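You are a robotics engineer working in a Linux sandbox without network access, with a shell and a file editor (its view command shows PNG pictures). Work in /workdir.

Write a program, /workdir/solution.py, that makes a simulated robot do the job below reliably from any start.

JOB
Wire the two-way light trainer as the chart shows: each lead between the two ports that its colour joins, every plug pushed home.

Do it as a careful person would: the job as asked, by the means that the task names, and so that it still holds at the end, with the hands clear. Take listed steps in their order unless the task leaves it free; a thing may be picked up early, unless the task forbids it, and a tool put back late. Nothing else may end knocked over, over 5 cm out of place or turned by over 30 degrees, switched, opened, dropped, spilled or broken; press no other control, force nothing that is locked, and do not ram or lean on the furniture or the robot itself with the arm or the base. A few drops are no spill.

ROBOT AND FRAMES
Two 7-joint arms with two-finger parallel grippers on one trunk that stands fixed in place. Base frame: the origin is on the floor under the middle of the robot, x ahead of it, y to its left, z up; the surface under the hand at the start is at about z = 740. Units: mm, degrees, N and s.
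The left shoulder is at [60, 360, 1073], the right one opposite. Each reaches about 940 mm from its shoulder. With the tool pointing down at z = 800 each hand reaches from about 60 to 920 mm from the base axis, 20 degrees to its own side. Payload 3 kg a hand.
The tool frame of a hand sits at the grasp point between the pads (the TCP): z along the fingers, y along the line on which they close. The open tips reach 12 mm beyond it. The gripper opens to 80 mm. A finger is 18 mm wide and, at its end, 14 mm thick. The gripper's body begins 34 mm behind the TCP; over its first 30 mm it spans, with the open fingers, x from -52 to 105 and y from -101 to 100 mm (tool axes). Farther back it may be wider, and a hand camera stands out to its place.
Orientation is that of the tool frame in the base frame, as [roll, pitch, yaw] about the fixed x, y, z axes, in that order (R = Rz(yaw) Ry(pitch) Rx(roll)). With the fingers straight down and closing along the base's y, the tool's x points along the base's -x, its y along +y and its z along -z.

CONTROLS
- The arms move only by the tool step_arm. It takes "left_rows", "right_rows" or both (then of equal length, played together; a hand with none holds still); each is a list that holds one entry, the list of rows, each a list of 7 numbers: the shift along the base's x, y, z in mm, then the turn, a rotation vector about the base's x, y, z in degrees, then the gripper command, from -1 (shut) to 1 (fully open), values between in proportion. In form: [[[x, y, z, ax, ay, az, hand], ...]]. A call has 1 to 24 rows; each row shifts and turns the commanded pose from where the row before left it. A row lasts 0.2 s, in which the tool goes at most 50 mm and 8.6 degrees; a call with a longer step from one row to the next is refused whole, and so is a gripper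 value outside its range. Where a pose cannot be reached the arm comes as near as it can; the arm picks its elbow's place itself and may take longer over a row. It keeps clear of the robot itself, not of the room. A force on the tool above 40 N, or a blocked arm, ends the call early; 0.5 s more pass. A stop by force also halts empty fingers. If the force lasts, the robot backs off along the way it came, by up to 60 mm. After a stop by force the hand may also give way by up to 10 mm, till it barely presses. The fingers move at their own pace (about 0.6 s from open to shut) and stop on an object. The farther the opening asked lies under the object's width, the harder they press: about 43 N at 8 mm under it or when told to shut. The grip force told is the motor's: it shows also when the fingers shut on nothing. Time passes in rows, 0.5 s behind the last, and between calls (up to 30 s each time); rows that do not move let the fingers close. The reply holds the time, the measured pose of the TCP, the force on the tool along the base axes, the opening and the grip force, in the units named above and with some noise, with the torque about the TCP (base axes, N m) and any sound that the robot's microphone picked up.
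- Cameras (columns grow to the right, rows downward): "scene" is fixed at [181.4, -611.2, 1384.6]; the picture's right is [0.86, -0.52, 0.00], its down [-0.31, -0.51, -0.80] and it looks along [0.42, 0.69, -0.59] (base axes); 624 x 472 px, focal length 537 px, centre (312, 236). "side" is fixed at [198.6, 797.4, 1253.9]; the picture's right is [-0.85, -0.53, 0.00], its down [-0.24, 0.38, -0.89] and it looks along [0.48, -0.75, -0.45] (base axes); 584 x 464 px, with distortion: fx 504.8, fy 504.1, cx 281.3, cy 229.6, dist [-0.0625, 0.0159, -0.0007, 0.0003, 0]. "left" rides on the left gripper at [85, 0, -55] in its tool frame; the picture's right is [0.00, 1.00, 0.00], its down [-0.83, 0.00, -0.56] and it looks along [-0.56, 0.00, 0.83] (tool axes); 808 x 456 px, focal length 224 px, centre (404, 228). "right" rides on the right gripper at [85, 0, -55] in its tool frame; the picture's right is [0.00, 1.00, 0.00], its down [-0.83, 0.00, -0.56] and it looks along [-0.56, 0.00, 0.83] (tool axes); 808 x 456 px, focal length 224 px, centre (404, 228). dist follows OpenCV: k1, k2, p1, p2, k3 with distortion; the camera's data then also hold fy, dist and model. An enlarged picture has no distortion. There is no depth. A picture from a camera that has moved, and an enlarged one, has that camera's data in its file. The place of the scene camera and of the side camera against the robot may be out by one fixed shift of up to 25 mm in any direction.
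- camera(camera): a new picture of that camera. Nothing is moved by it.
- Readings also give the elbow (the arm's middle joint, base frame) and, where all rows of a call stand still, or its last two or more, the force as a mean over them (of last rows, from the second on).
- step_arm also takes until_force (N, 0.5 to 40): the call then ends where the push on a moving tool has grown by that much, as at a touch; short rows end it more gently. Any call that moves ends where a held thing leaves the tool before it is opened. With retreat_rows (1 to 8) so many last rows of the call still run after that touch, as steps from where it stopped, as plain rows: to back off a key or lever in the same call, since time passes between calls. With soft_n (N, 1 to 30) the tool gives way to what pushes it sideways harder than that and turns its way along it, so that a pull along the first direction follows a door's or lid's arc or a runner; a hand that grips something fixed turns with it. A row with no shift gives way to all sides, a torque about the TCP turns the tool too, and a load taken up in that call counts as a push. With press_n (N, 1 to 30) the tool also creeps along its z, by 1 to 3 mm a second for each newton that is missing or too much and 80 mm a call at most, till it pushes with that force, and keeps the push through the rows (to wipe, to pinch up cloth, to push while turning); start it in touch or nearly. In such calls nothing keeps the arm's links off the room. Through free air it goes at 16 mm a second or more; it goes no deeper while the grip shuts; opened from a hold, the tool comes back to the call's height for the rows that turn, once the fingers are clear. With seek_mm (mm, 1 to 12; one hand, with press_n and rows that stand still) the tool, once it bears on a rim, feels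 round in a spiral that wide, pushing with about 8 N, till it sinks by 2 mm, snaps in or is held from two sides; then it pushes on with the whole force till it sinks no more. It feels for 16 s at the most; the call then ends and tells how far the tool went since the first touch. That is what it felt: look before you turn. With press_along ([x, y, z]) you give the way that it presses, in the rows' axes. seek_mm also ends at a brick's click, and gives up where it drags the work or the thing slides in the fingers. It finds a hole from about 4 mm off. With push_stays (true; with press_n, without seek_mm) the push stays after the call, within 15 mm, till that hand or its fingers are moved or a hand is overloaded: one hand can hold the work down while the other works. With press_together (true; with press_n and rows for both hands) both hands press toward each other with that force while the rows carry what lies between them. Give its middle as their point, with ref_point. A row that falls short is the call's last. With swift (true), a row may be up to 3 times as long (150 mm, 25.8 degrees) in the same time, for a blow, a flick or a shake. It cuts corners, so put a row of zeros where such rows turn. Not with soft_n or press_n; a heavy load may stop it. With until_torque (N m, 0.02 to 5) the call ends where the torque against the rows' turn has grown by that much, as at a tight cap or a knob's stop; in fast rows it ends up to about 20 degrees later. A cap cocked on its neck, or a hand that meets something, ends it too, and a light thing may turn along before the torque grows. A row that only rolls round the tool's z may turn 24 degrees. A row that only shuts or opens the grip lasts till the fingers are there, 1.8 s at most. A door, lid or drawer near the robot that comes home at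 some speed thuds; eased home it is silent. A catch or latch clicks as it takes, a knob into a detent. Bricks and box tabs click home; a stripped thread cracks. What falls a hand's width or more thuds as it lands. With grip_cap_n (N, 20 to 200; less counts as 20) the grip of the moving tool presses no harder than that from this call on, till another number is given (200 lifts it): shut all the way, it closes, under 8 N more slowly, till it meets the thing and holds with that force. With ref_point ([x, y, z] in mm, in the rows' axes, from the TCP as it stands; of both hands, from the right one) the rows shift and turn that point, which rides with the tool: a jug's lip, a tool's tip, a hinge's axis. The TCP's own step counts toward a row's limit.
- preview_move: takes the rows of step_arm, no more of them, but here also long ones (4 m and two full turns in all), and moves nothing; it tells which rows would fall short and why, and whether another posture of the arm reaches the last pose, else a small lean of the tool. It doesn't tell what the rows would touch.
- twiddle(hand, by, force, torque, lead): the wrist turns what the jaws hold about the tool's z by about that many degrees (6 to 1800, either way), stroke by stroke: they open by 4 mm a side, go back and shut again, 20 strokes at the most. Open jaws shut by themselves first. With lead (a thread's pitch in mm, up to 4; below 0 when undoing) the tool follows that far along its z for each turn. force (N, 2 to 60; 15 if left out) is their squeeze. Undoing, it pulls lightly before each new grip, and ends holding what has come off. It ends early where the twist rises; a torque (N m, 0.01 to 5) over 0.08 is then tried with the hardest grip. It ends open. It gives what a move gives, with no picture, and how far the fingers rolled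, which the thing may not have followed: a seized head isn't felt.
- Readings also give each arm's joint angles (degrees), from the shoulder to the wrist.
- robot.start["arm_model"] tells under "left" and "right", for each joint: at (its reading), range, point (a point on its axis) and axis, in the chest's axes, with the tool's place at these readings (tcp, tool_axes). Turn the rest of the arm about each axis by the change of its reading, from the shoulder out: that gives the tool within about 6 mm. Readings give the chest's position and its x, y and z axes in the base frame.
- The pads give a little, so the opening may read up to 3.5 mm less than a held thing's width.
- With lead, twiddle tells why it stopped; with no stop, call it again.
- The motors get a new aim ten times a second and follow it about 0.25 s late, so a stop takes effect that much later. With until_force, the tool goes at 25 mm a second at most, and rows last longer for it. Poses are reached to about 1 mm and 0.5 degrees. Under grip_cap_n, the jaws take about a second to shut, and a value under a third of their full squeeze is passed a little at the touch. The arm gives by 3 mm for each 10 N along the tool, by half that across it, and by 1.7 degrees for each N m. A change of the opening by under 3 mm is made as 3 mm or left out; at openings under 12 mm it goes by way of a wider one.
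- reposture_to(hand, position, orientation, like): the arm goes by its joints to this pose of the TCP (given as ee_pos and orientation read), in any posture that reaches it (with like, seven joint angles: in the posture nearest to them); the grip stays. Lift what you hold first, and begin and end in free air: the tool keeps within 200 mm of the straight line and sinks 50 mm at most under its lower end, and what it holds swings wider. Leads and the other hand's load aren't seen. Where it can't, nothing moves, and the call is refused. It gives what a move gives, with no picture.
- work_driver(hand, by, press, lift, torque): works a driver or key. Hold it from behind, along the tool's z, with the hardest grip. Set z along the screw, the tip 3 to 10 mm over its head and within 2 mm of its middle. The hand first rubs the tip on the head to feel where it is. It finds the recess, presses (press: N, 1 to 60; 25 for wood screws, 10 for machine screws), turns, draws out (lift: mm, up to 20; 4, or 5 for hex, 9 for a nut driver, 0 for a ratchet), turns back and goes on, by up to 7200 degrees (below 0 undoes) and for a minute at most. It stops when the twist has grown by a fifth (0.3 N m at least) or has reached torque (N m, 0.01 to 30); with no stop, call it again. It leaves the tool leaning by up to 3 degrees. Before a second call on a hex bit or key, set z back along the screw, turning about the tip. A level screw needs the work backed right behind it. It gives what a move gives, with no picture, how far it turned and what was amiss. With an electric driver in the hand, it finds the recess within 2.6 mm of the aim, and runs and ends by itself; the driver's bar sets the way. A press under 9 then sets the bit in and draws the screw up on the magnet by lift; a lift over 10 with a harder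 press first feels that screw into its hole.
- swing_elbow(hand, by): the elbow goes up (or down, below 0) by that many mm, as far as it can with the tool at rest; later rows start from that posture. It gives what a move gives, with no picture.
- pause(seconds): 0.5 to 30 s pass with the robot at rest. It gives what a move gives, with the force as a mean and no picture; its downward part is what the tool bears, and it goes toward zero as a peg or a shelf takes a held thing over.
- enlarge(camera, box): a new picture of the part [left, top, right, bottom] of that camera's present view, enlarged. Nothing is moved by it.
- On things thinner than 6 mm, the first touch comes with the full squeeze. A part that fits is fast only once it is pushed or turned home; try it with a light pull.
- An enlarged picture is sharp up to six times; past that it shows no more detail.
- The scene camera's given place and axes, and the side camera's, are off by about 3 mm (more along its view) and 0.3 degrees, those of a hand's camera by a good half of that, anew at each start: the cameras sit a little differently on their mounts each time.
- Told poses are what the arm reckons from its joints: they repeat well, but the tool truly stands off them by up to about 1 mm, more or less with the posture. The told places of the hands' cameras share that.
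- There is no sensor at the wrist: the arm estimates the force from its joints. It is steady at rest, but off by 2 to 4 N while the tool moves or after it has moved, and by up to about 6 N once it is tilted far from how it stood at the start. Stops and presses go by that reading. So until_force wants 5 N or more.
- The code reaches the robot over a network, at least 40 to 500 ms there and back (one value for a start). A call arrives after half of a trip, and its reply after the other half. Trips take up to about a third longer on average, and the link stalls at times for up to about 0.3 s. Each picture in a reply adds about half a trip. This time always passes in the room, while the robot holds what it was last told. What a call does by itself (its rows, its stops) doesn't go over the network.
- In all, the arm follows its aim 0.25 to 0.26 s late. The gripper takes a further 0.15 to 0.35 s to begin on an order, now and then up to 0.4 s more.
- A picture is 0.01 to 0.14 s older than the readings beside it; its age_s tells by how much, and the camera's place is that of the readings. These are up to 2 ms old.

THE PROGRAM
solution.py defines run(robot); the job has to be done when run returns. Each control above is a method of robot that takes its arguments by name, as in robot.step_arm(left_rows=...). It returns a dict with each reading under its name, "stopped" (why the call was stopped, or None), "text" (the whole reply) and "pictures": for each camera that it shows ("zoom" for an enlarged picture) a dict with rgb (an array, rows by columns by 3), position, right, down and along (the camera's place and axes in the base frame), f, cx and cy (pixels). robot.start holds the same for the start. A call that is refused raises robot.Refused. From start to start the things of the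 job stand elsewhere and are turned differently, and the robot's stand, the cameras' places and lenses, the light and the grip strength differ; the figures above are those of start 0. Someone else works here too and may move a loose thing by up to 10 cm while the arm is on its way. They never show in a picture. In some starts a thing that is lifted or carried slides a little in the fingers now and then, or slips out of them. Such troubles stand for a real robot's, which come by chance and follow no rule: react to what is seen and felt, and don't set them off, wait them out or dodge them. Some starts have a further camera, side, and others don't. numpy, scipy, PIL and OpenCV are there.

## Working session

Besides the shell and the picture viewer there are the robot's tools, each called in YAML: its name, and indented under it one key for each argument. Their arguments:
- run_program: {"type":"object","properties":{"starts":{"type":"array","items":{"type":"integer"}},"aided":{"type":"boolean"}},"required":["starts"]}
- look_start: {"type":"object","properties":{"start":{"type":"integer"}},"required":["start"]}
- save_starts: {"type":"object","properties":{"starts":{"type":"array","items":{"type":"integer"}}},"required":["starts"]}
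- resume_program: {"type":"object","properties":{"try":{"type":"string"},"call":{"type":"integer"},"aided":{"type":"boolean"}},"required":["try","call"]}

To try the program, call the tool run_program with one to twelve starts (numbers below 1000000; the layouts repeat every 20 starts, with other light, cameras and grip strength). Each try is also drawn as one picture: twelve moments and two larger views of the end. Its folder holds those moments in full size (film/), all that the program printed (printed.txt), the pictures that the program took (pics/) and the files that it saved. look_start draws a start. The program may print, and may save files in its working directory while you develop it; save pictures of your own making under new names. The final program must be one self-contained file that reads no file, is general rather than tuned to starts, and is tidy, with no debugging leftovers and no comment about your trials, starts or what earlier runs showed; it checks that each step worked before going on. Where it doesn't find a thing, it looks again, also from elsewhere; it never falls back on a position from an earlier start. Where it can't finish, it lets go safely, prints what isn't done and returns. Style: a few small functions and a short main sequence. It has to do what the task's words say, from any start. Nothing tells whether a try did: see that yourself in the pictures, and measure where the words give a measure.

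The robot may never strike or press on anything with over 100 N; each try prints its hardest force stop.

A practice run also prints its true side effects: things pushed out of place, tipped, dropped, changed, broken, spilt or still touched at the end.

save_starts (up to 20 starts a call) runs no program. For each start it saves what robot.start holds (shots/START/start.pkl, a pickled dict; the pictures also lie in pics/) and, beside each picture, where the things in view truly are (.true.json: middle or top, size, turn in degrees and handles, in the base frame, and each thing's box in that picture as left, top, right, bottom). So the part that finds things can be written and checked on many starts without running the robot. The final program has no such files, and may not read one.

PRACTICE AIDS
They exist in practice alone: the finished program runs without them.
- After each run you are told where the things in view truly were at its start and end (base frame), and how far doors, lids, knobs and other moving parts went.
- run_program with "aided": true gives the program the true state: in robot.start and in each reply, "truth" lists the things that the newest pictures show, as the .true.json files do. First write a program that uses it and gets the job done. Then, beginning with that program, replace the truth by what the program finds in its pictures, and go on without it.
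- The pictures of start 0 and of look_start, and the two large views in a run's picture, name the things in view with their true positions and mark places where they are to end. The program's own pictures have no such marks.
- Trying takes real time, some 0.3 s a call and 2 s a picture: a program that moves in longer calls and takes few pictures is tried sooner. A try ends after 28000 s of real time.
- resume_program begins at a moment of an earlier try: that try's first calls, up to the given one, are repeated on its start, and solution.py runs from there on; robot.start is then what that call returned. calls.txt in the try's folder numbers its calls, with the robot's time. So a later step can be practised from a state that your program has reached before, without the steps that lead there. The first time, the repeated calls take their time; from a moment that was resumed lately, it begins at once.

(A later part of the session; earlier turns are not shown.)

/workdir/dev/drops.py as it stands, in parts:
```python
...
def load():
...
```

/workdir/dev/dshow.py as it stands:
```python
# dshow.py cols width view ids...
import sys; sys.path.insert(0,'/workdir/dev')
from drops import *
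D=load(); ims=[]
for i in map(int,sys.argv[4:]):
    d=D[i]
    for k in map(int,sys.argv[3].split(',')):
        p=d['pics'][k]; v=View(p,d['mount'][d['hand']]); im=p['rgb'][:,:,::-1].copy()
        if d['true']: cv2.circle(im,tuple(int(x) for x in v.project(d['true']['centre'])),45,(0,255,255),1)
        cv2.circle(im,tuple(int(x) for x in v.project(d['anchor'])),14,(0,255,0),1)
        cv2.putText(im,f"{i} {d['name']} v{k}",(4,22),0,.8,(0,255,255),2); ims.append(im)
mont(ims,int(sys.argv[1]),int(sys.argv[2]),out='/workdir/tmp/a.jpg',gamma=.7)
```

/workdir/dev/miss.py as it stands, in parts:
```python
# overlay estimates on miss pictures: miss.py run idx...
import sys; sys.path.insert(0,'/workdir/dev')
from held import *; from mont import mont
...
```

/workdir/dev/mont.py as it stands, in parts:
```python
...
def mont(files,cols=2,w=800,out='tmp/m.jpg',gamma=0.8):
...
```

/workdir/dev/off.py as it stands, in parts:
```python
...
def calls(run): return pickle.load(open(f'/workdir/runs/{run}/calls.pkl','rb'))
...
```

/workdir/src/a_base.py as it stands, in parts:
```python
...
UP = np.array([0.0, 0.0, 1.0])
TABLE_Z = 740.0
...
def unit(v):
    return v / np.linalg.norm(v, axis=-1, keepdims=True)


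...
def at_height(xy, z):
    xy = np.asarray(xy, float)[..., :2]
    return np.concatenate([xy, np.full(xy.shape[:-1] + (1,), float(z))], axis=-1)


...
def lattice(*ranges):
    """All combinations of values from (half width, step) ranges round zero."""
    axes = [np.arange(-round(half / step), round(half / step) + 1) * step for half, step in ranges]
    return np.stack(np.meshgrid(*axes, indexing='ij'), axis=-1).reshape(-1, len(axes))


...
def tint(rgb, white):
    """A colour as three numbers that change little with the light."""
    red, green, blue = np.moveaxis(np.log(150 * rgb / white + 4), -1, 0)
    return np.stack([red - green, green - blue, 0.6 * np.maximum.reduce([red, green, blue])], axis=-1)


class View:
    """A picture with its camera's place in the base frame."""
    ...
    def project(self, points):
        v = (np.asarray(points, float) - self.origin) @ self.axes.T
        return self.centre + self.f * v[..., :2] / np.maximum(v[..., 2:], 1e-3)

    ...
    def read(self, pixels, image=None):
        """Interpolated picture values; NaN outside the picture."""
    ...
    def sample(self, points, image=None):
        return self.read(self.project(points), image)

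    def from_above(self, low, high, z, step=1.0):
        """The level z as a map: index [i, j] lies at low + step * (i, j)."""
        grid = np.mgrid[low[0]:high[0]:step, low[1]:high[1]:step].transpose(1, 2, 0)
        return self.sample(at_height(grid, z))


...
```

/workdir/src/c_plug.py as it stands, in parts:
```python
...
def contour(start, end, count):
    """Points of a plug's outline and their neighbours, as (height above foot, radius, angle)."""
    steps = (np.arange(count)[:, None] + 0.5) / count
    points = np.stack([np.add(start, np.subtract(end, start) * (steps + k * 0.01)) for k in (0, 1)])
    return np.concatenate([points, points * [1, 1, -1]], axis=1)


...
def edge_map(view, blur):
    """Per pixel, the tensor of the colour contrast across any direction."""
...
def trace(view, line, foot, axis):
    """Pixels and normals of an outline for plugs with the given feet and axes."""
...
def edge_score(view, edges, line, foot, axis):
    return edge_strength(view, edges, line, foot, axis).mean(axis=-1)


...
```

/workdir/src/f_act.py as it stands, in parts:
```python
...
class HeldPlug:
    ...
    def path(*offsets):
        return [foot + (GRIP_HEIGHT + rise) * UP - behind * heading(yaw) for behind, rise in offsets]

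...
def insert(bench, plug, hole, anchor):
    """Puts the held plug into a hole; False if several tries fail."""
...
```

View /workdir/tmp/a.jpg

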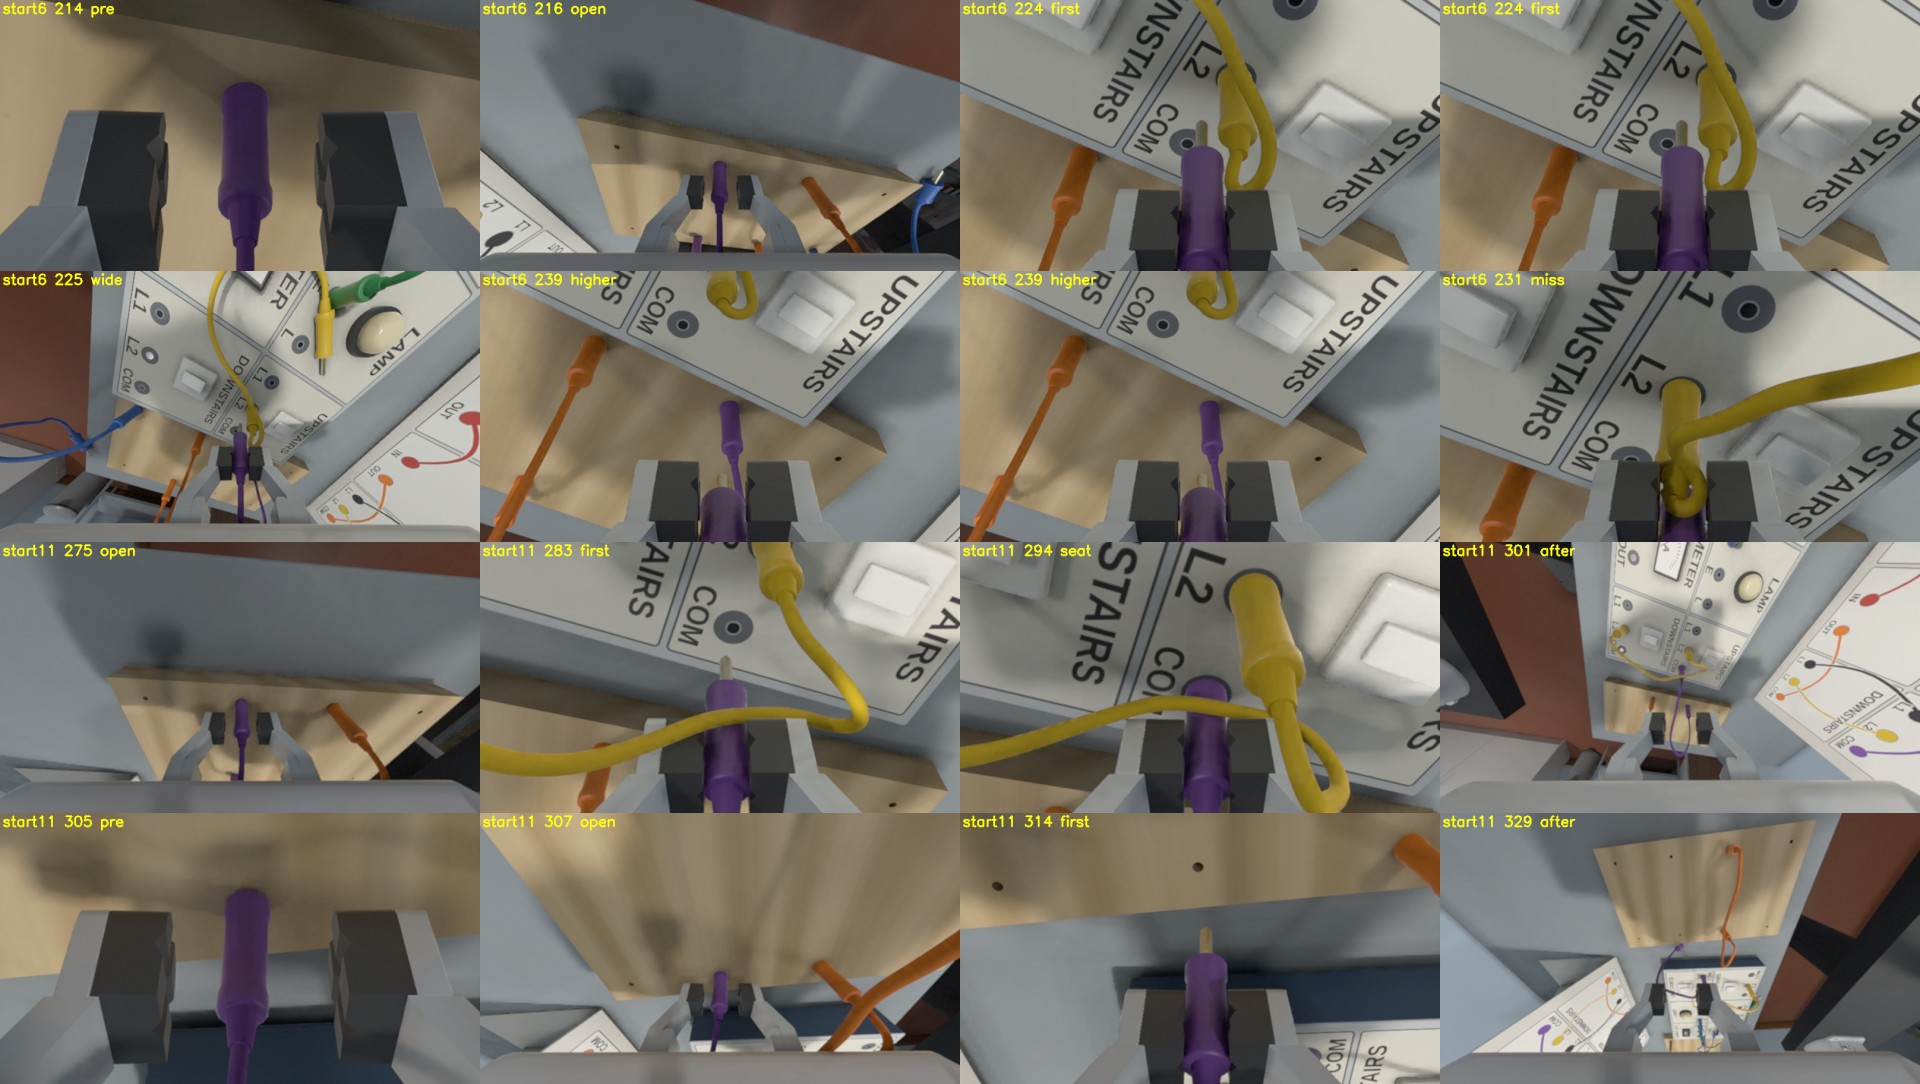

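```bash
cd /workdir
python3 - <<'E'
import re,glob,numpy as np
S=[]
for f in glob.glob('runs/02[2579]_start*/log.txt'):
    prev=None
    for m in re.finditer(r'\[(\d+) [\d.]+\] follow \[(.*?)\] (\S+)',open(f).read()):
        p=np.array(m[2].split(),float); s=float(m[3]); d=0 if prev is None else np.linalg.norm(p[:2]-prev[:2])
        S.append(s)
        if s<0.33 or d>6: print(f[5:-8],m[1],s,round(d,1),end=' | ')
        if s>0.14: prev=p
print(); print(np.percentile(S,[0,1,5,10,25,50,75]),len(S))
E
grep -n "follow\|cal " runs/029_start6/log.txt | head -12 | cut -c1-150; grep -rl "someone\|Someone" runs/029_start6/ 2>/dev/null | head; ls runs/029_start6; python3 - <<'E'
import pickle,numpy as np
C=pickle.load(open('/workdir/runs/029_start6/calls.pkl','rb'))
last=None
for i,c in enumerate(C[:260]):
    T=[t for t in c[2].get('truth',[]) if t['name']=='green plug']
    if T:
        p=max(t['centre'][1] for t in T) if len(T)==2 else None
        if p is not None and p!=last: print(i,c[3],p,end=' | '); last=p
E
```

```text
022_start17 255 0.18 1.3 | 022_start17 462 0.06 6.5 | 022_start17 462 0.36 25.2 | 022_start17 528 0.31 0.4 | 022_start17 535 0.3 0.6 | 022_start17 547 0.23 2.0 | 022_start17 563 0.29 1.5 | 022_start17 573 0.31 1.1 | 022_start17 580 0.3 0.5 | 022_start17 582 0.31 0.3 | 022_start17 604 0.32 1.8 | 022_start17 606 0.3 0.4 | 022_start17 613 0.29 0.3 | 022_start17 615 0.32 0.4 | 022_start17 626 0.31 1.6 | 022_start17 641 0.32 1.0 | 022_start17 643 0.3 0.4 | 022_start17 650 0.3 0.2 | 022_start17 652 0.32 0.3 | 022_start4 472 0.31 0.4 | 022_start3 512 0.32 0.6 | 022_start3 515 0.29 1.6 | 022_start3 517 0.3 0.6 | 022_start3 519 0.29 0.9 | 022_start3 523 0.24 1.3 | 022_start3 534 0.27 0.2 | 022_start3 563 0.28 0.4 | 022_start3 571 0.29 0.7 | 022_start3 584 0.28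 1.2 | 022_start3 586 0.31 0.2 | 022_start3 588 0.3 0.3 | 022_start3 593 0.31 0.8 | 022_start3 604 0.27 0.7 | 022_start3 633 0.22 0.4 | 022_start3 678 0.29 0.8 | 022_start3 680 0.29 0.7 | 022_start3 682 0.31 1.2 | 022_start3 688 0.27 1.4 | 022_start3 701 0.28 2.0 | 022_start3 761 0.32 0.2 | 022_start3 766 0.29 1.3 | 022_start3 768 0.29 0.3 | 022_start3 770 0.3 0.8 | 027_start14 562 0.3 1.3 | 027_start14 567 0.27 0.4 | 027_start14 592 0.32 0.0 | 027_start14 605 0.3 0.6 | 027_start14 611 0.32 1.6 | 027_start14 625 0.31 0.3 | 027_start14 631 0.32 0.0 | 027_start14 638 0.31 0.2 | 027_start14 643 0.23 0.6 | 027_start14 656 0.31 1.0 | 027_start14 669 0.31 0.6 | 022_start5 306 0.31 2.4 | 022_start5 709 0.3 4.0 | 022_start5 711 0.26 0.7 | 022_start5 713 0.31 1.2 | 022_start5 716 0.21 2.0 | 022_start5 732 0.32 3.6 | 022_start5 734 0.26 0.6 | 022_start5 736 0.31 1.3 | 027_start30 238 0.31 1.3 | 025_start38 251 0.31 0.8 | 025_start38 275 0.3 1.3 | 025_start38 517 0.32 0.6 | 025_start38 519 0.32 0.4 | 025_start38 524 0.28 1.2 | 025_start32 156 0.27 1.7 | 025_start32 280 0.15 0.8 | 025_start32 589 0.32 0.9 | 025_start32 594 0.32 0.4 | 025_start31 510 0.3 1.0 | 027_start16 167 0.32 1.7 | 027_start16 296 0.22 2.4 | 027_start16 564 0.31 1.3 | 029_start6 225 0.15 0 | 029_start6 237 0.15 0.6 | 029_start6 253 0.13 2.7 | 029_start6 253 0.46 35.2 | 027_start21 217 0.31 1.4 | 027_start21 577 0.26 0.6 | 027_start21 582 0.3 1.3 | 027_start38 212 0.3 1.5 | 027_start38 566 0.31 4.0 | 027_start38 568 0.31 0.4 | 027_start38 570 0.27 1.2 | 027_start38 572 0.3 0.4 | 027_start38 576 0.26 1.5 | 027_start38 578 0.31 0.6 | 027_start38 583 0.3 1.0 | 027_start38 590 0.24 2.3 | 027_start38 599 0.3 1.3 | 027_start38 601 0.31 0.5 | 027_start38 603 0.27 1.1 | 027_start38 605 0.3 0.9 | 027_start38 609 0.26 0.4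 | 027_start38 611 0.32 0.9 | 027_start38 616 0.29 1.5 | 027_start38 620 0.23 0.8 | 027_start38 630 0.29 1.5 | 027_start38 632 0.31 0.4 | 027_start38 634 0.28 1.0 | 027_start38 636 0.3 0.7 | 027_start38 640 0.26 1.3 | 027_start38 642 0.31 1.4 | 027_start38 647 0.3 1.2 | 027_start38 654 0.28 1.6 | 027_start38 666 0.31 0.4 | 027_start38 671 0.29 2.2 | 027_start34 523 0.31 0.2 | 027_start34 530 0.3 0.6 | 027_start34 535 0.32 0.8 | 027_start34 548 0.32 1.3 | 027_start34 554 0.3 0.4 | 027_start34 561 0.24 1.9 | 027_start34 567 0.21 3.4 | 027_start34 587 0.3 1.0 | 027_start34 594 0.26 1.2 | 027_start34 599 0.26 2.2 | 027_start34 618 0.28 0.4 | 027_start39 156 0.28 2.0 | 027_start39 337 0.3 2.2 | 025_start21 251 0.24 2.2 | 025_start21 510 0.32 0.6 | 025_start21 516 0.32 1.2 | 025_start21 520 0.28 1.3 | 025_start21 535 0.3 0.8 | 025_start21 537 0.3 0.8 | 025_start21 550 0.26 1.1 | 025_start21 561 0.3 2.3 | 025_start21 567 0.3 1.1 | 025_start21 571 0.28 1.0 | 025_start21 582 0.26 1.4 | 025_start21 586 0.3 0.0 | 025_start21 608 0.28 0.4 | 025_start21 621 0.3 0.8 | 025_start21 623 0.3 1.0 | 025_start21 634 0.32 0.9 | 025_start21 636 0.28 1.3 | 025_start21 649 0.3 0.4 | 025_start30 430 0.67 14.6 | 025_start30 531 0.32 0.4 | 025_start30 537 0.32 0.9 | 027_start19 162 0.28 1.3 | 025_start34 276 0.27 0.2 | 025_start34 643 0.25 2.0 | 025_start34 645 0.22 1.5 | 027_start36 303 0.21 3.1 | 027_start36 571 0.31 2.4 | 027_start36 573 0.32 0.6 | 027_start36 576 0.31 2.3 | 025_start17 250 0.2 1.2 | 025_start17 562 0.3 0.6 | 025_start36 149 0.27 3.1 | 025_start36 270 0.2 2.7 | 025_start36 631 0.29 1.4 | 025_start36 672 0.29 2.1 | 027_start35 244 0.29 0.7 | 029_start7 294 0.29 1.8 | 027_start32 536 0.29 1.0 | 027_start32 541 0.31 1.1 | 027_start28 212 0.24 0.2 | 027_start28 606 0.32 1.0 | 027_start28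 608 0.31 0.3 | 027_start28 611 0.32 1.6 | 029_start9 122 0.39 18.1 | 025_start33 263 0.19 2.7 | 022_start9 375 0.28 2.5 | 022_start9 400 0.31 2.6 | 022_start9 688 0.31 0.0 | 022_start9 693 0.3 0.2 | 022_start9 718 0.3 0.6 | 022_start9 721 0.31 1.2 | 022_start9 723 0.3 0.0 | 022_start9 731 0.24 0.4 | 022_start9 741 0.32 1.3 | 022_start9 759 0.3 0.4 | 022_start9 764 0.31 1.1 | 022_start9 766 0.29 0.3 | 022_start9 792 0.3 0.2 | 022_start9 797 0.31 1.8 | 022_start9 799 0.29 0.2 | 025_start35 144 0.31 0 | 025_start35 424 0.17 1.4 | 025_start35 715 0.3 0.4 | 022_start0 579 0.3 0.6 | 022_start0 581 0.31 1.0 | 022_start0 599 0.31 0.4 | 022_start0 601 0.3 0.6 | 022_start0 607 0.22 1.2 | 022_start0 615 0.29 0.8 | 022_start0 628 0.3 1.8 | 022_start0 630 0.31 0.4 | 022_start0 638 0.32 1.2 | 022_start0 654 0.3 0.4 | 022_start0 656 0.3 0.4 | 029_start15 171 0.3 0.6 | 029_start15 254 0.3 0.9 | 
[0.06  0.173 0.255 0.28  0.31  0.34  0.37 ] 531
1:[9 16.4] cal left [-0.03  1.22 -0.41  0.17 -0.05  0.21] [629.66  40.22 779.93  -0.02] 0.09 [16, 15, 14, 16]
4:[22 45.9] cal right [-0.05 -0.34  2.89 -0.17  0.09  0.16] [628.88  40.16 780.43  -0.03] 0.16 [16, 15, 15, 16]
65:[225 553.1] follow [634.84  49.41 780.18  -0.  ] 0.15
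69:[237 565.2] follow [635.04  48.8  780.18  -0.  ] 0.15
75:[253 587.7] follow [632.45  49.45 780.18  -0.02] 0.13
76:[253 587.7] follow [631.27  13.82 780.18  -0.01] 0.46
301:[628 1116.5] follow [632.48  14.61 780.18  -0.  ] 0.76
303:[633 1132.2] follow [631.08  14.62 780.18  -0.01] 0.75
310:[654 1184.4] follow [632.28  14.6  780.18  -0.01] 0.76
312:[659 1199.9] follow [631.08  14.21 780.18  -0.01] 0.75
319:[680 1254.8] follow [632.08  14.6  780.18  -0.  ] 0.76
321:[685 1271.4] follow [631.68  14.41 780.18  -0.01] 0.75
calls.pkl
calls.txt
drops.pkl
film
film.png
log.txt
pics
printed.txt
solution.py
0  419.0 | 55 grasp 418.0 | 57 open 419.0 | 59 carry 294.0 | 60 carry 288.0 | 85 pull 289.0 | 86 carry 115.0 | 87 carry 114.0 | 210 pre 89.0 | 248 upright 90.0 | 249 first 89.0 | 
```

```bash
cd /workdir && python3 dev/dshow.py 4 480 1 13 14 15 16 19 20 21 23 24 25 26 28 29 30 31 32 33 36 41 44 45 46 47 48
```

```text
(no output)
```

View /workdir/tmp/a.jpg

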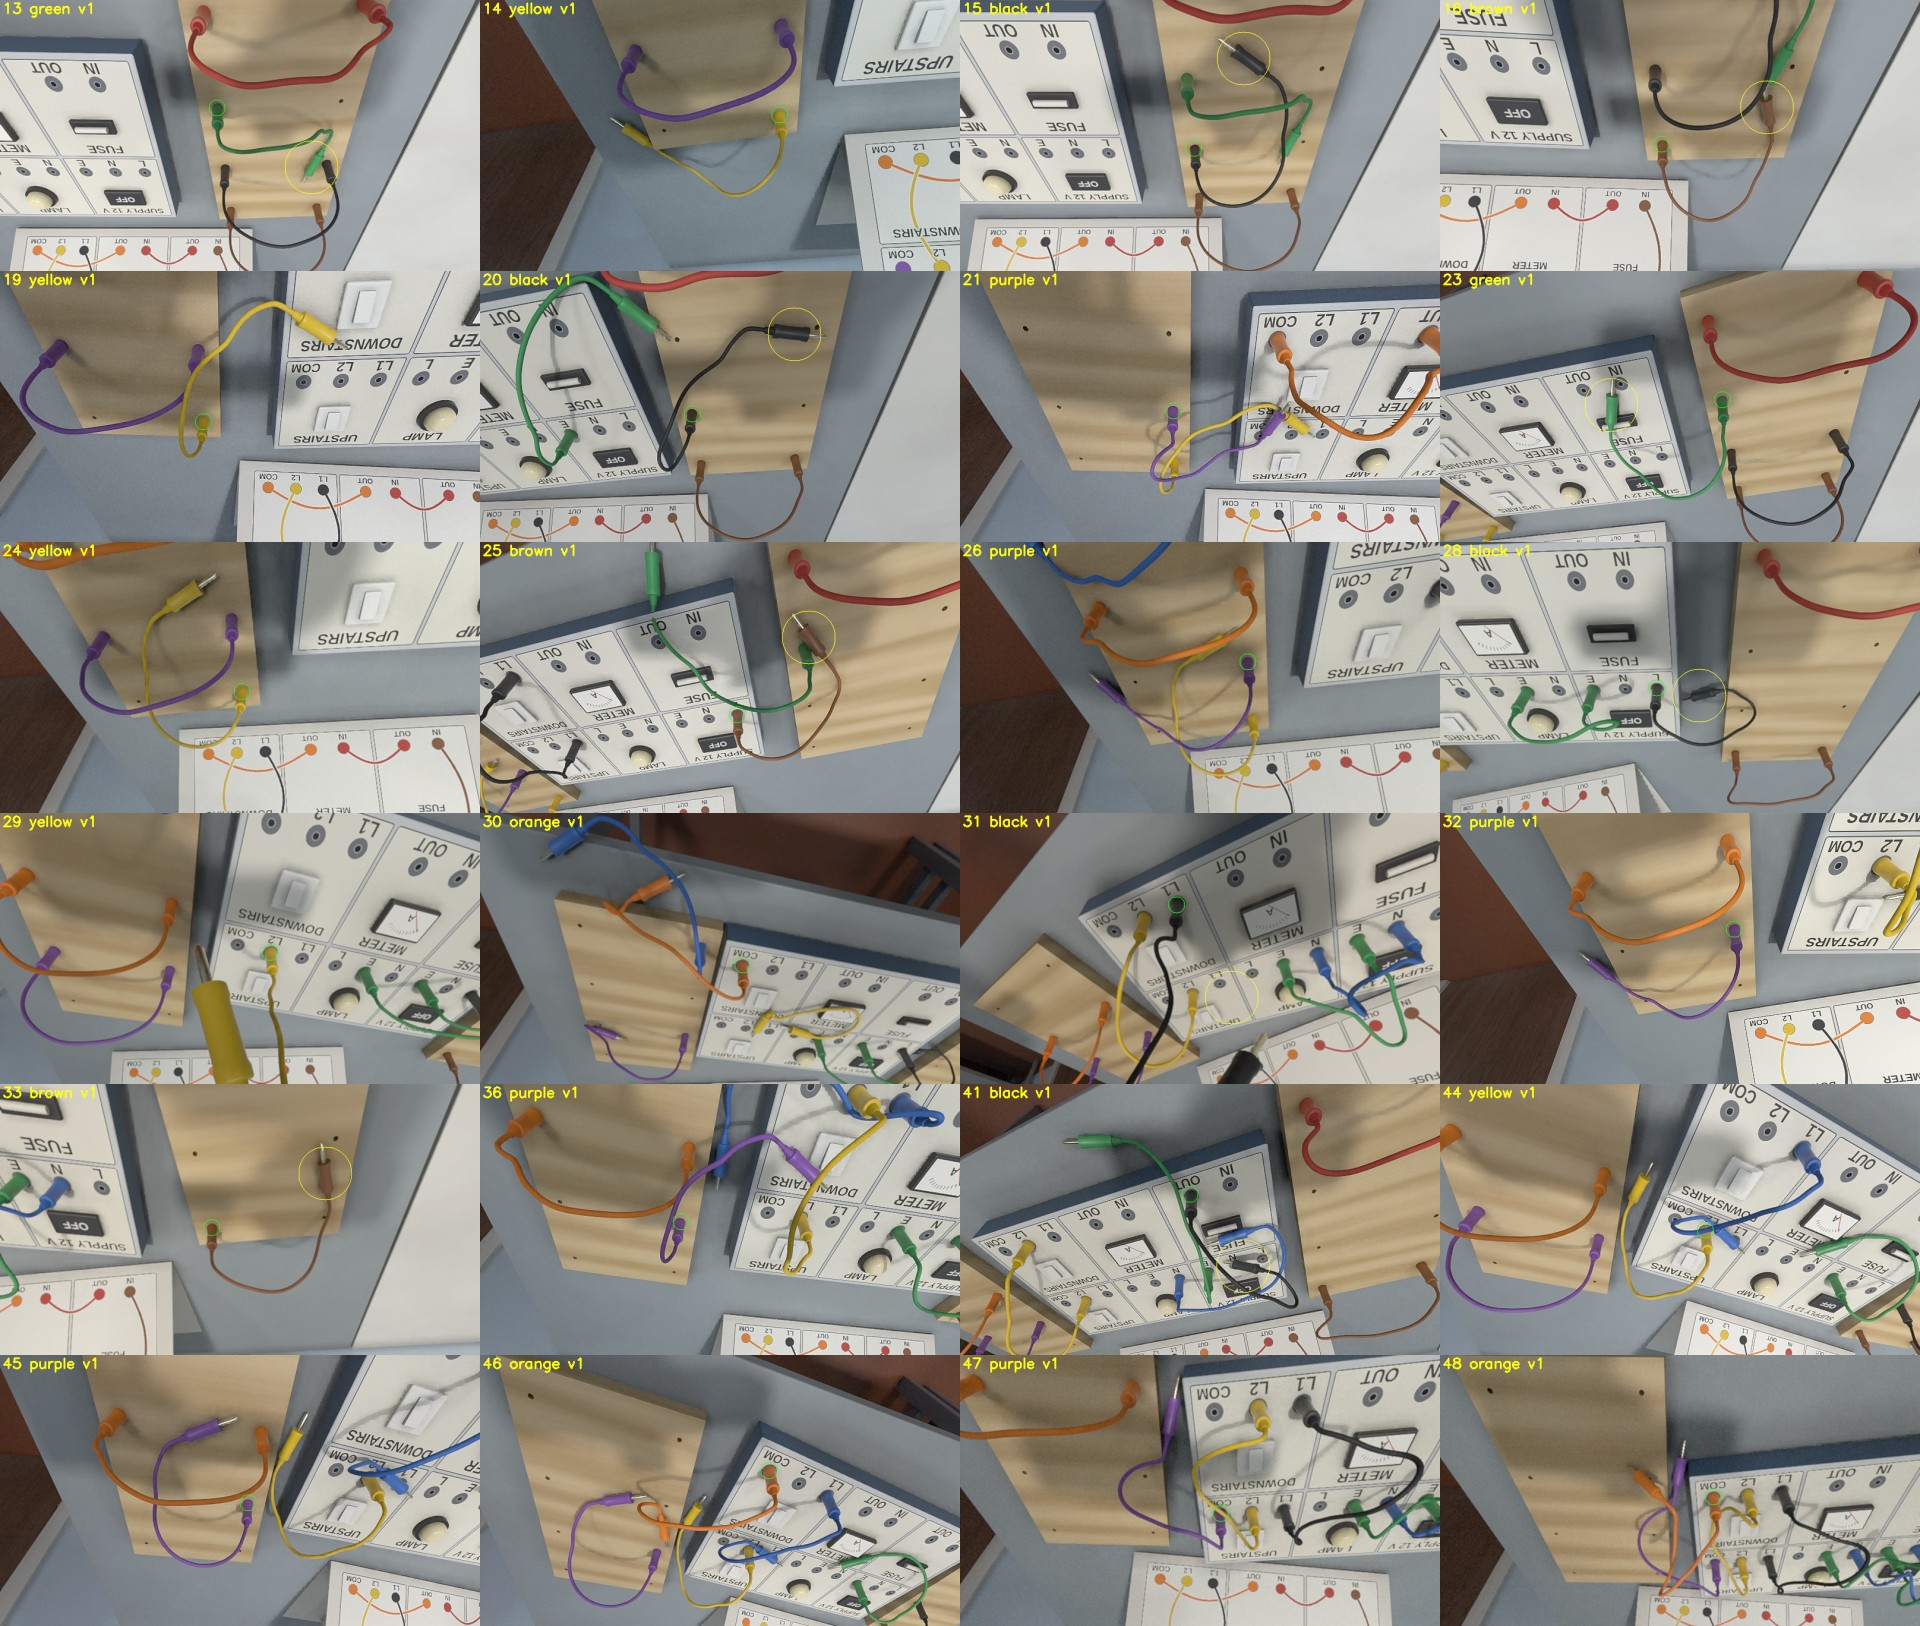

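```bash
cd /workdir
ls shots | head -30; python3 - <<'E'
import sys; sys.path.insert(0,'/workdir/dev')
from miss import *
LY=pickle.load(open('/workdir/dev/layouts.pkl','rb')); print(type(LY), LY[0] if not isinstance(LY,dict) else list(LY.items())[0])
ims=[]
for s in (0,1,3,5,12,15,9,17):
    st=pickle.load(open(f'/workdir/shots/{s}/start.pkl','rb')); acc=[]
    for n in ('left','right'):
        v=View(st['pictures'][n]); acc.append(v.from_above((200,-900),(1200,900),740,3))
    im=np.where(np.isfinite(acc[0])&(np.arange(600)[None,:,None]>=300),acc[0],acc[1]); im=np.nan_to_num(im)[::-1,::-1,::-1].astype(np.uint8).copy()
    for y in range(-800,801,200): cv2.putText(im,str(y),(int((900-y)/3)-15,325),0,.4,(0,255,255),1); cv2.line(im,(int((900-y)/3),0),(int((900-y)/3),310),(0,255,255),1)
    for x in (400,800): cv2.line(im,(0,int((1200-x)/3)),(600,int((1200-x)/3)),(0,255,255),1)
    cv2.putText(im,str(s),(4,20),0,.7,(0,255,255),2); ims.append(im)
mont(ims,3,600,out='/workdir/tmp/a.jpg',gamma=.7)
E
```

```text
0
1
10
11
12
13
14
15
16
17
18
19
2
3
4
5
6
7
8
9
<class 'dict'> (0, {'x0': 524.0, 'yc': 54.0, 'trainer': array([604.66,  57.15, 780.  ,  -0.2 ]), 'chart': array([918., -87., 830.,   0.])})
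```

View /workdir/tmp/a.jpg

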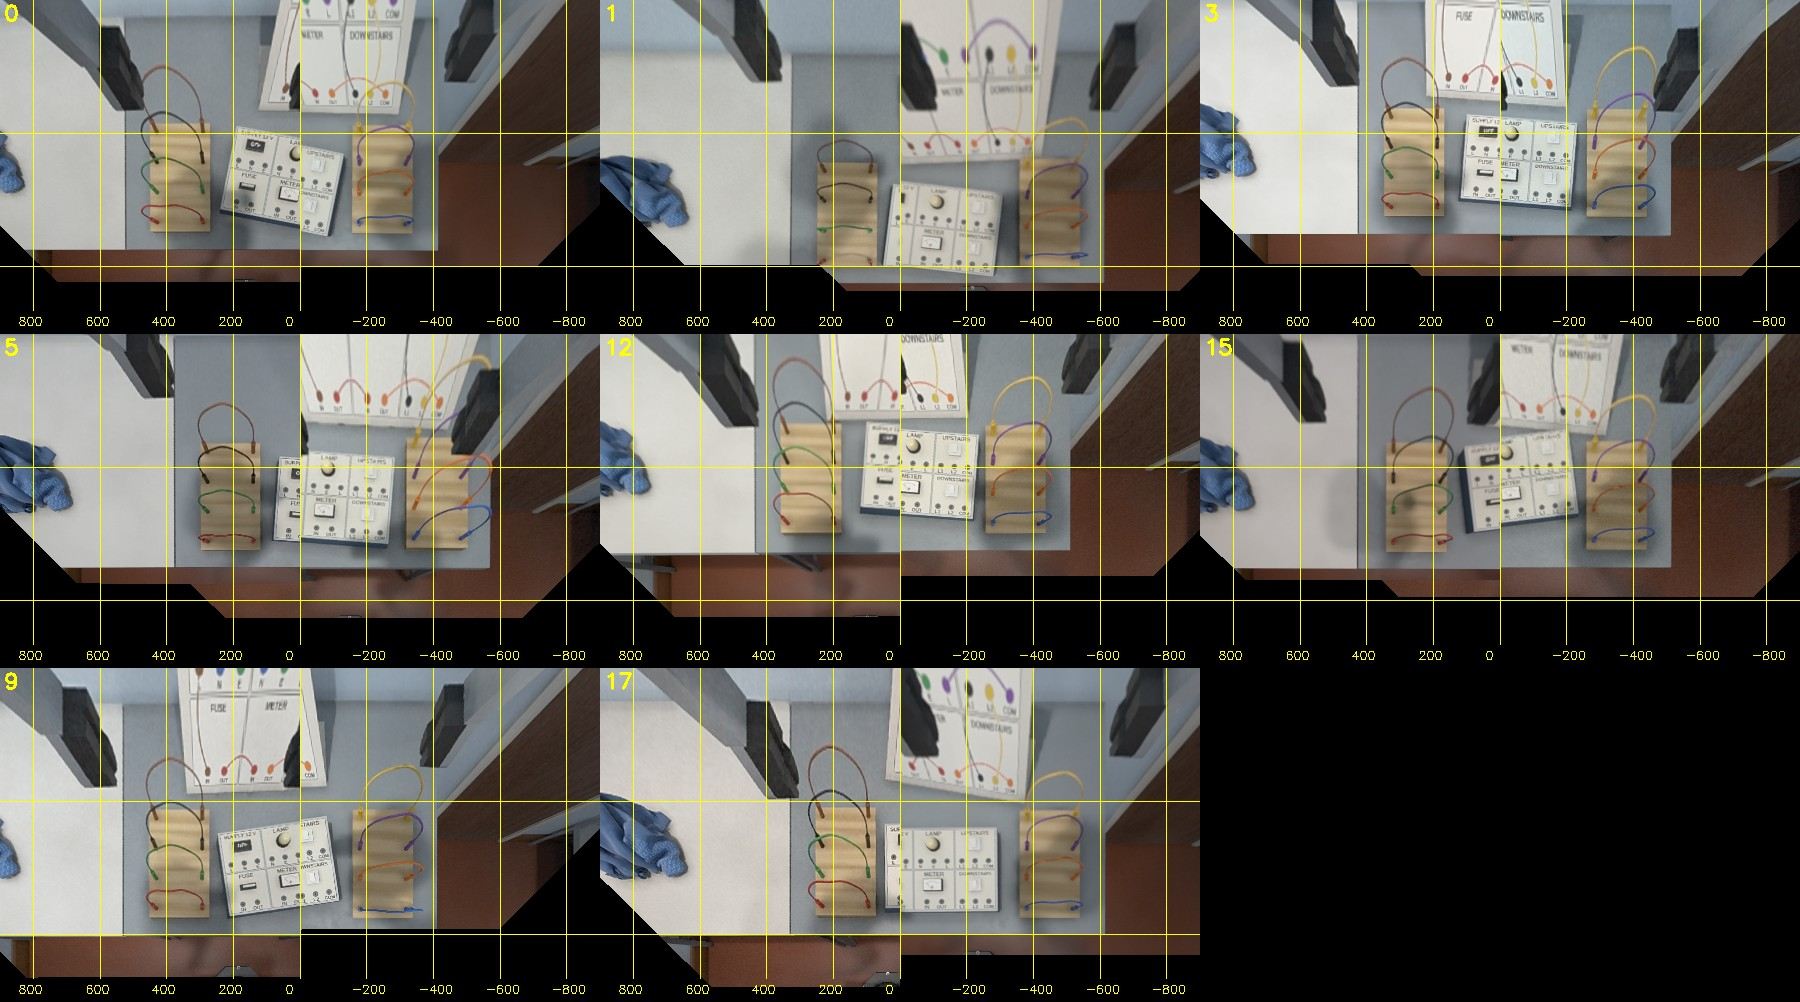

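```bash
cd /workdir && cat > tmp/col.py <<'E'
import sys; sys.path.insert(0,'/workdir/dev')
from drops import *
D=load(); acc={}
for d in D:
    col=d['leads'][d['lead']][2]; w=d['white'][d['hand']]
    for p in d['pics']:
        v=View(p,d['mount'][d['hand']])
        for kind,c in (('a',d['anchor']+15*UP),('l',d['true'] and np.array(d['true']['centre']))):
            if c is None or c[2]>830: continue
            s=v.sample(c+lattice((2,2),(2,2),(2,2)))
            if np.isfinite(s).all(): acc.setdefault((d['name'],kind),[]).append(np.r_[tint(np.median(s,0),w)-col,col])
for k in sorted(acc):
    a=np.array(acc[k]); print(k,len(a),a[:,3:].mean(0),np.percentile(a[:,:3],[15,50,85],axis=0).T.round(2).tolist())
print(D[0]['pics'][0]['rgb'].shape)
E
python3 tmp/col.py
```

```text
('black', 'a') 48 [0.05 0.03 2.15] [[-0.1, -0.03, 0.11], [-0.09, -0.02, 0.26], [-0.11, 0.05, 0.17]]
('black', 'l') 48 [0.05 0.03 2.15] [[-0.12, -0.07, -0.01], [-0.17, -0.1, -0.0], [-0.09, 0.04, 0.3]]
('blue', 'a') 60 [-0.18 -0.47  2.6 ] [[-0.27, -0.1, -0.02], [-0.19, -0.08, 0.01], [-0.02, 0.06, 0.19]]
('blue', 'l') 56 [-0.18 -0.48  2.6 ] [[-0.45, -0.28, 0.11], [-0.27, -0.2, 0.46], [0.06, 0.25, 0.45]]
('brown', 'a') 48 [0.44 0.45 2.6 ] [[-0.16, -0.08, 0.03], [-0.28, -0.2, 0.04], [-0.17, -0.06, 0.04]]
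('brown', 'l') 48 [0.44 0.45 2.6 ] [[-0.09, -0.02, 0.04], [-0.27, -0.19, -0.08], [-0.04, 0.11, 0.27]]
('green', 'a') 36 [-0.7   0.53  2.61] [[-0.11, 0.06, 0.26], [-0.11, -0.03, 0.04], [-0.13, -0.05, 0.02]]
('green', 'l') 30 [-0.73  0.53  2.6 ] [[-0.16, -0.02, 0.08], [-0.14, -0.05, 0.0], [-0.01, 0.18, 0.3]]
('orange', 'a') 30 [0.73 0.79 2.79] [[-0.14, -0.08, -0.02], [-0.37, -0.25, -0.02], [-0.04, 0.03, 0.12]]
('purple', 'a') 36 [ 0.46 -0.8   2.59] [[-0.09, -0.01, 0.04], [-0.01, 0.14, 0.32], [-0.14, -0.04, 0.14]]
('red', 'a') 18 [0.86 0.26 2.72] [[-0.21, 0.11, 0.23], [-0.24, -0.15, 0.08], [-0.14, -0.03, 0.09]]
('red', 'l') 16 [0.84 0.26 2.73] [[0.12, 0.2, 0.43], [-0.31, -0.22, -0.11], [-0.02, 0.15, 0.27]]
('yellow', 'a') 30 [0.25 1.52 2.82] [[-0.05, -0.02, 0.02], [-0.64, -0.29, 0.03], [-0.17, 0.0, 0.04]]
(456, 808, 3)
```

```bash
cd /workdir && cat > tmp/loose.py <<'E'
BODY_LINE = np.concatenate([contour((2, 3, 90), (30, 3, 90), 6), contour((33, 0.5, 90), (45, 0.5, 90), 2)], axis=1)
PAST_BODY_LINE = np.concatenate([contour((0, 8.5, 90), (32, 8.5, 90), 5), contour((35, 6, 90), (47, 5, 90), 2),
                                 contour((-3, 2, 90), (-9, 2, 90), 2)], axis=1)
OUTLINE = np.concatenate([contour((0, 6, 90), (31, 5.6, 90), 8), contour((-16, 2, 90), (-3, 2, 90), 3)], axis=1)


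def likeness(view, white, colour):
    """Per pixel, how much it has that tint: 0 to 1.  Gloss pales a colour, and light from above brightens it."""
    seen = tint(cv2.GaussianBlur(view.rgb, (0, 0), 1), white)
    apart = [(seen - colour * [part, part, 1] - [0, 0, 0.08]) / [0.2, 0.2, 0.33] for part in (0.7, 0.95, 1.2)]
    return np.exp(-0.5 * np.square(apart).sum(axis=-1).min(axis=0)).astype(np.float32)


class PlugSearch:
    """Finds a plug of some tint, however it stands or lies, in views from several sides."""

    def __init__(self, views, white, colour):
        self.views = views
        self.likes = [likeness(view, white, colour) for view in views]
        self.edges = [edge_map(view, 1.2) for view in views]

    def score(self, middle, axis):
        foot, total = middle - 16 * axis, []
        for view, like, edges in zip(self.views, self.likes, self.edges):
            body, past = (np.nan_to_num(view.read(trace(view, line, foot, axis)[0], like)).mean(axis=-1)
                          for line in (BODY_LINE, PAST_BODY_LINE))
            total.append(body * (0.6 + edge_score(view, edges, OUTLINE, foot, axis)) - 0.8 * past)
        return np.mean(total, axis=0)

    def fit(self, middle):
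        """The best pose near that point: its score, the barrel's middle and its axis."""
        def best(shifts, axes):
            middles, axes = np.broadcast_arrays(middle + shifts, unit(axes))
            scores = self.score(middles, axes).ravel()
            return scores.max(), middles.reshape(-1, 3)[scores.argmax()], axes.reshape(-1, 3)[scores.argmax()]

        axes = lattice((1, 0.25), (1, 0.25), (1, 0.25))
        axes = unit(axes[(np.abs(axes).max(axis=1) == 1) & (axes[:, 2] > -0.6)])
        score, middle, axis = best(np.arange(-12, 13, 4)[:, None, None] * axes, axes)
        for step in (2.0, 1.0, 0.5):
            score, middle, axis = best(lattice(*[(2 * step, step)] * 3), axis)
            score, middle, axis = best(0, axis + lattice(*[(0.12 * step, 0.06 * step)] * 3))
        return score, middle, axis

    def anywhere(self, near, reach, taken):
        """The best pose within `reach` of a point, away from the `taken` ones."""
        grid = np.mgrid[-reach:reach:3, -reach:reach:3, 4:76:3].transpose(1, 2, 3, 0) + at_height(near, TABLE_Z)
        solid = np.mean([np.sqrt(np.nan_to_num(view.sample(grid, ndimage.minimum_filter(like, 7))))
                         for view, like in zip(self.views, self.likes)], axis=0)
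        solid = ndimage.gaussian_filter(solid, 1)
        for foot in taken:
            solid[np.linalg.norm((grid - foot)[..., :2], axis=-1) < 14] = 0
        peaks = np.where(solid == ndimage.maximum_filter(solid, 7), solid, 0)
        return max((self.fit(grid.reshape(-1, 3)[peak]) for peak in np.argsort(-peaks, axis=None)[:8]), key=lambda f: f[0])
E
cat > dev/find_test.py <<'E'
import sys; sys.path.insert(0,'/workdir/dev')
from drops import *
if os.path.exists('/workdir/tmp/loose.py'): exec(open('/workdir/tmp/loose.py').read())
D=load(); sub=[int(x) for x in sys.argv[1].split(',')]; ids=[int(x) for x in sys.argv[2:]] or [i for i in range(len(D)) if i not in(3,10,18,29,31,34)]
ims=[]; t0=time.time()
for i in ids:
    d=D[i]; V=[View(d['pics'][k],d['mount'][d['hand']]) for k in sub]
    S=PlugSearch(V,d['white'][d['hand']],d['leads'][d['lead']][2])
    s,m,a=S.anywhere((d['spot']+d['anchor'])/2,180,[d['anchor']]); sa=S.score(d['anchor']+16*UP,UP)
    e='' if not d['true'] else f"err {(m-5*a-d['true']['centre']).round()} dt {np.degrees(np.arccos(a[2]))-d['true']['tilt']:.0f}"
    print(i,d['name'][:3],f'{s:.2f} anc {sa:.2f} t{np.degrees(np.arccos(a[2])):.0f}',e,end=' | ')
    v=V[1]; im=d['pics'][sub[1]]['rgb'][:,:,::-1].copy(); p=v.project(m).astype(int)
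    cv2.line(im,tuple(map(int,v.project(m-34*a))),tuple(map(int,v.project(m+24*a))),(255,255,255),1); cv2.circle(im,tuple(map(int,v.project(m-34*a))),3,(0,0,255),-1)
    im=np.pad(im,((100,100),(100,100),(0,0))); p=np.clip(p,0,[808,456]); im=im[p[1]+20:p[1]+180,p[0]+20:p[0]+180].copy(); cv2.putText(im,f'{i} {s:.2f}',(2,14),0,.5,(0,255,255),1); ims.append(im)
print(time.time()-t0); mont(ims,9,190,out='/workdir/tmp/a.jpg',gamma=.7)
E
OMP_NUM_THREADS=1 python3 dev/find_test.py 0,1,2,5
```

```text
0 blu 0.12 anc 0.43 t100 err [ 9. 23. 64.] dt 44 | 1 bla 0.76 anc 0.62 t70 err [ 0. -1.  3.] dt 4 | 2 bro 0.48 anc 0.35 t77 err [ 0. -0.  0.] dt 1 | 4 bla 0.62 anc 0.45 t72 err [-1. -1.  4.] dt 3 | 5 gre 1.06 anc 0.76 t90 err [-2.  0. -0.] dt -0 | 6 blu 0.17 anc 0.52 t135 err [ 148. -150.  183.] dt 114 | 7 red 0.12 anc 0.35 t93 err [-191.   28.   46.] dt 39 | 8 bro 0.72 anc 0.68 t98 err [-1.  1.  1.] dt -1 | 9 blu 0.28 anc 0.39 t83 err [-148.  226.   74.] dt -6 | 11 bro 0.18 anc 0.49 t64 err [-47.  20.  -4.] dt -44 | 12 blu 0.30 anc 0.41 t54 err [ 47. 184.  12.] dt -14 | 13 gre 0.90 anc 0.56 t92 err [0. 0. 1.] dt 2 | 14 yel 0.86 anc 0.57 t90  | 15 bla 0.85 anc 0.51 t93 err [-2. -2.  1.] dt 3 | 16 bro 0.46 anc 0.33 t93 err [-8. -2. -0.] dt -2 | 17 blu 0.31 anc 0.54 t74 err [122.  84. 147.] dt 51 | 19 yel 0.88 anc 0.57 t95  | 20 bla 1.09 anc 0.37 t92 err [-0.  2.  2.] dt 2 | 21 pur 1.09 anc 0.63 t103  | 22 blu 0.26 anc 0.36 t107 err [35. 21. 16.] dt 36 | 23 gre 0.89 anc 0.51 t75 err [ 2. -1. -0.] dt -4 | 24 yel 1.00 anc 0.50 t92  | 25 bro 0.37 anc 0.78 t106 err [-1.  2. -3.] dt 30 | 26 pur 0.99 anc 0.64 t73  | 27 blu 0.27 anc 0.49 t70 err [ 41. 229.  27.] dt -20 | 28 bla 0.43 anc 0.40 t71 err [ 20. -70.  28.] dt -1 | 30 ora 0.78 anc 0.63 t74  | 32 pur 0.97 anc 0.64 t78  | 33 bro 0.48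 anc 0.30 t90 err [ 2. -0. -2.] dt 0 | 35 blu 0.17 anc 0.27 t53 err [-156.  114.  -11.] dt -37 | 36 pur 0.92 anc 0.80 t95  | 37 red 0.39 anc 0.36 t18 err [  34. -159.    6.] dt -57 | 38 bro 0.69 anc 0.54 t91 err [-0.  6.  1.] dt 1 | 39 gre 0.83 anc 0.86 t92 err [-0. -2.  1.] dt 2 | 40 blu 0.20 anc 0.38 t80 err [244.  65. -28.] dt -10 | 41 bla 0.82 anc 0.46 t55 err [-2. -3.  0.] dt 0 | 42 blu 0.18 anc 0.34 t61 err [-138.  132.   20.] dt -29 | 43 gre 0.92 anc 0.63 t88 err [ 1. -1. -0.] dt -2 | 44 yel 0.84 anc 0.62 t88  | 45 pur 0.98 anc 0.74 t89  | 46 ora 0.62 anc 0.64 t92  | 47 pur 0.82 anc 0.79 t77  | 48 ora 0.19 anc 0.62 t96  | 49 red 0.23 anc 0.57 t17 err [ 5. -8. 12.] dt -24 | 50 bro 0.26 anc 0.64 t113 err [-0. 20.  1.] dt 54 | 90.74370646476746
```

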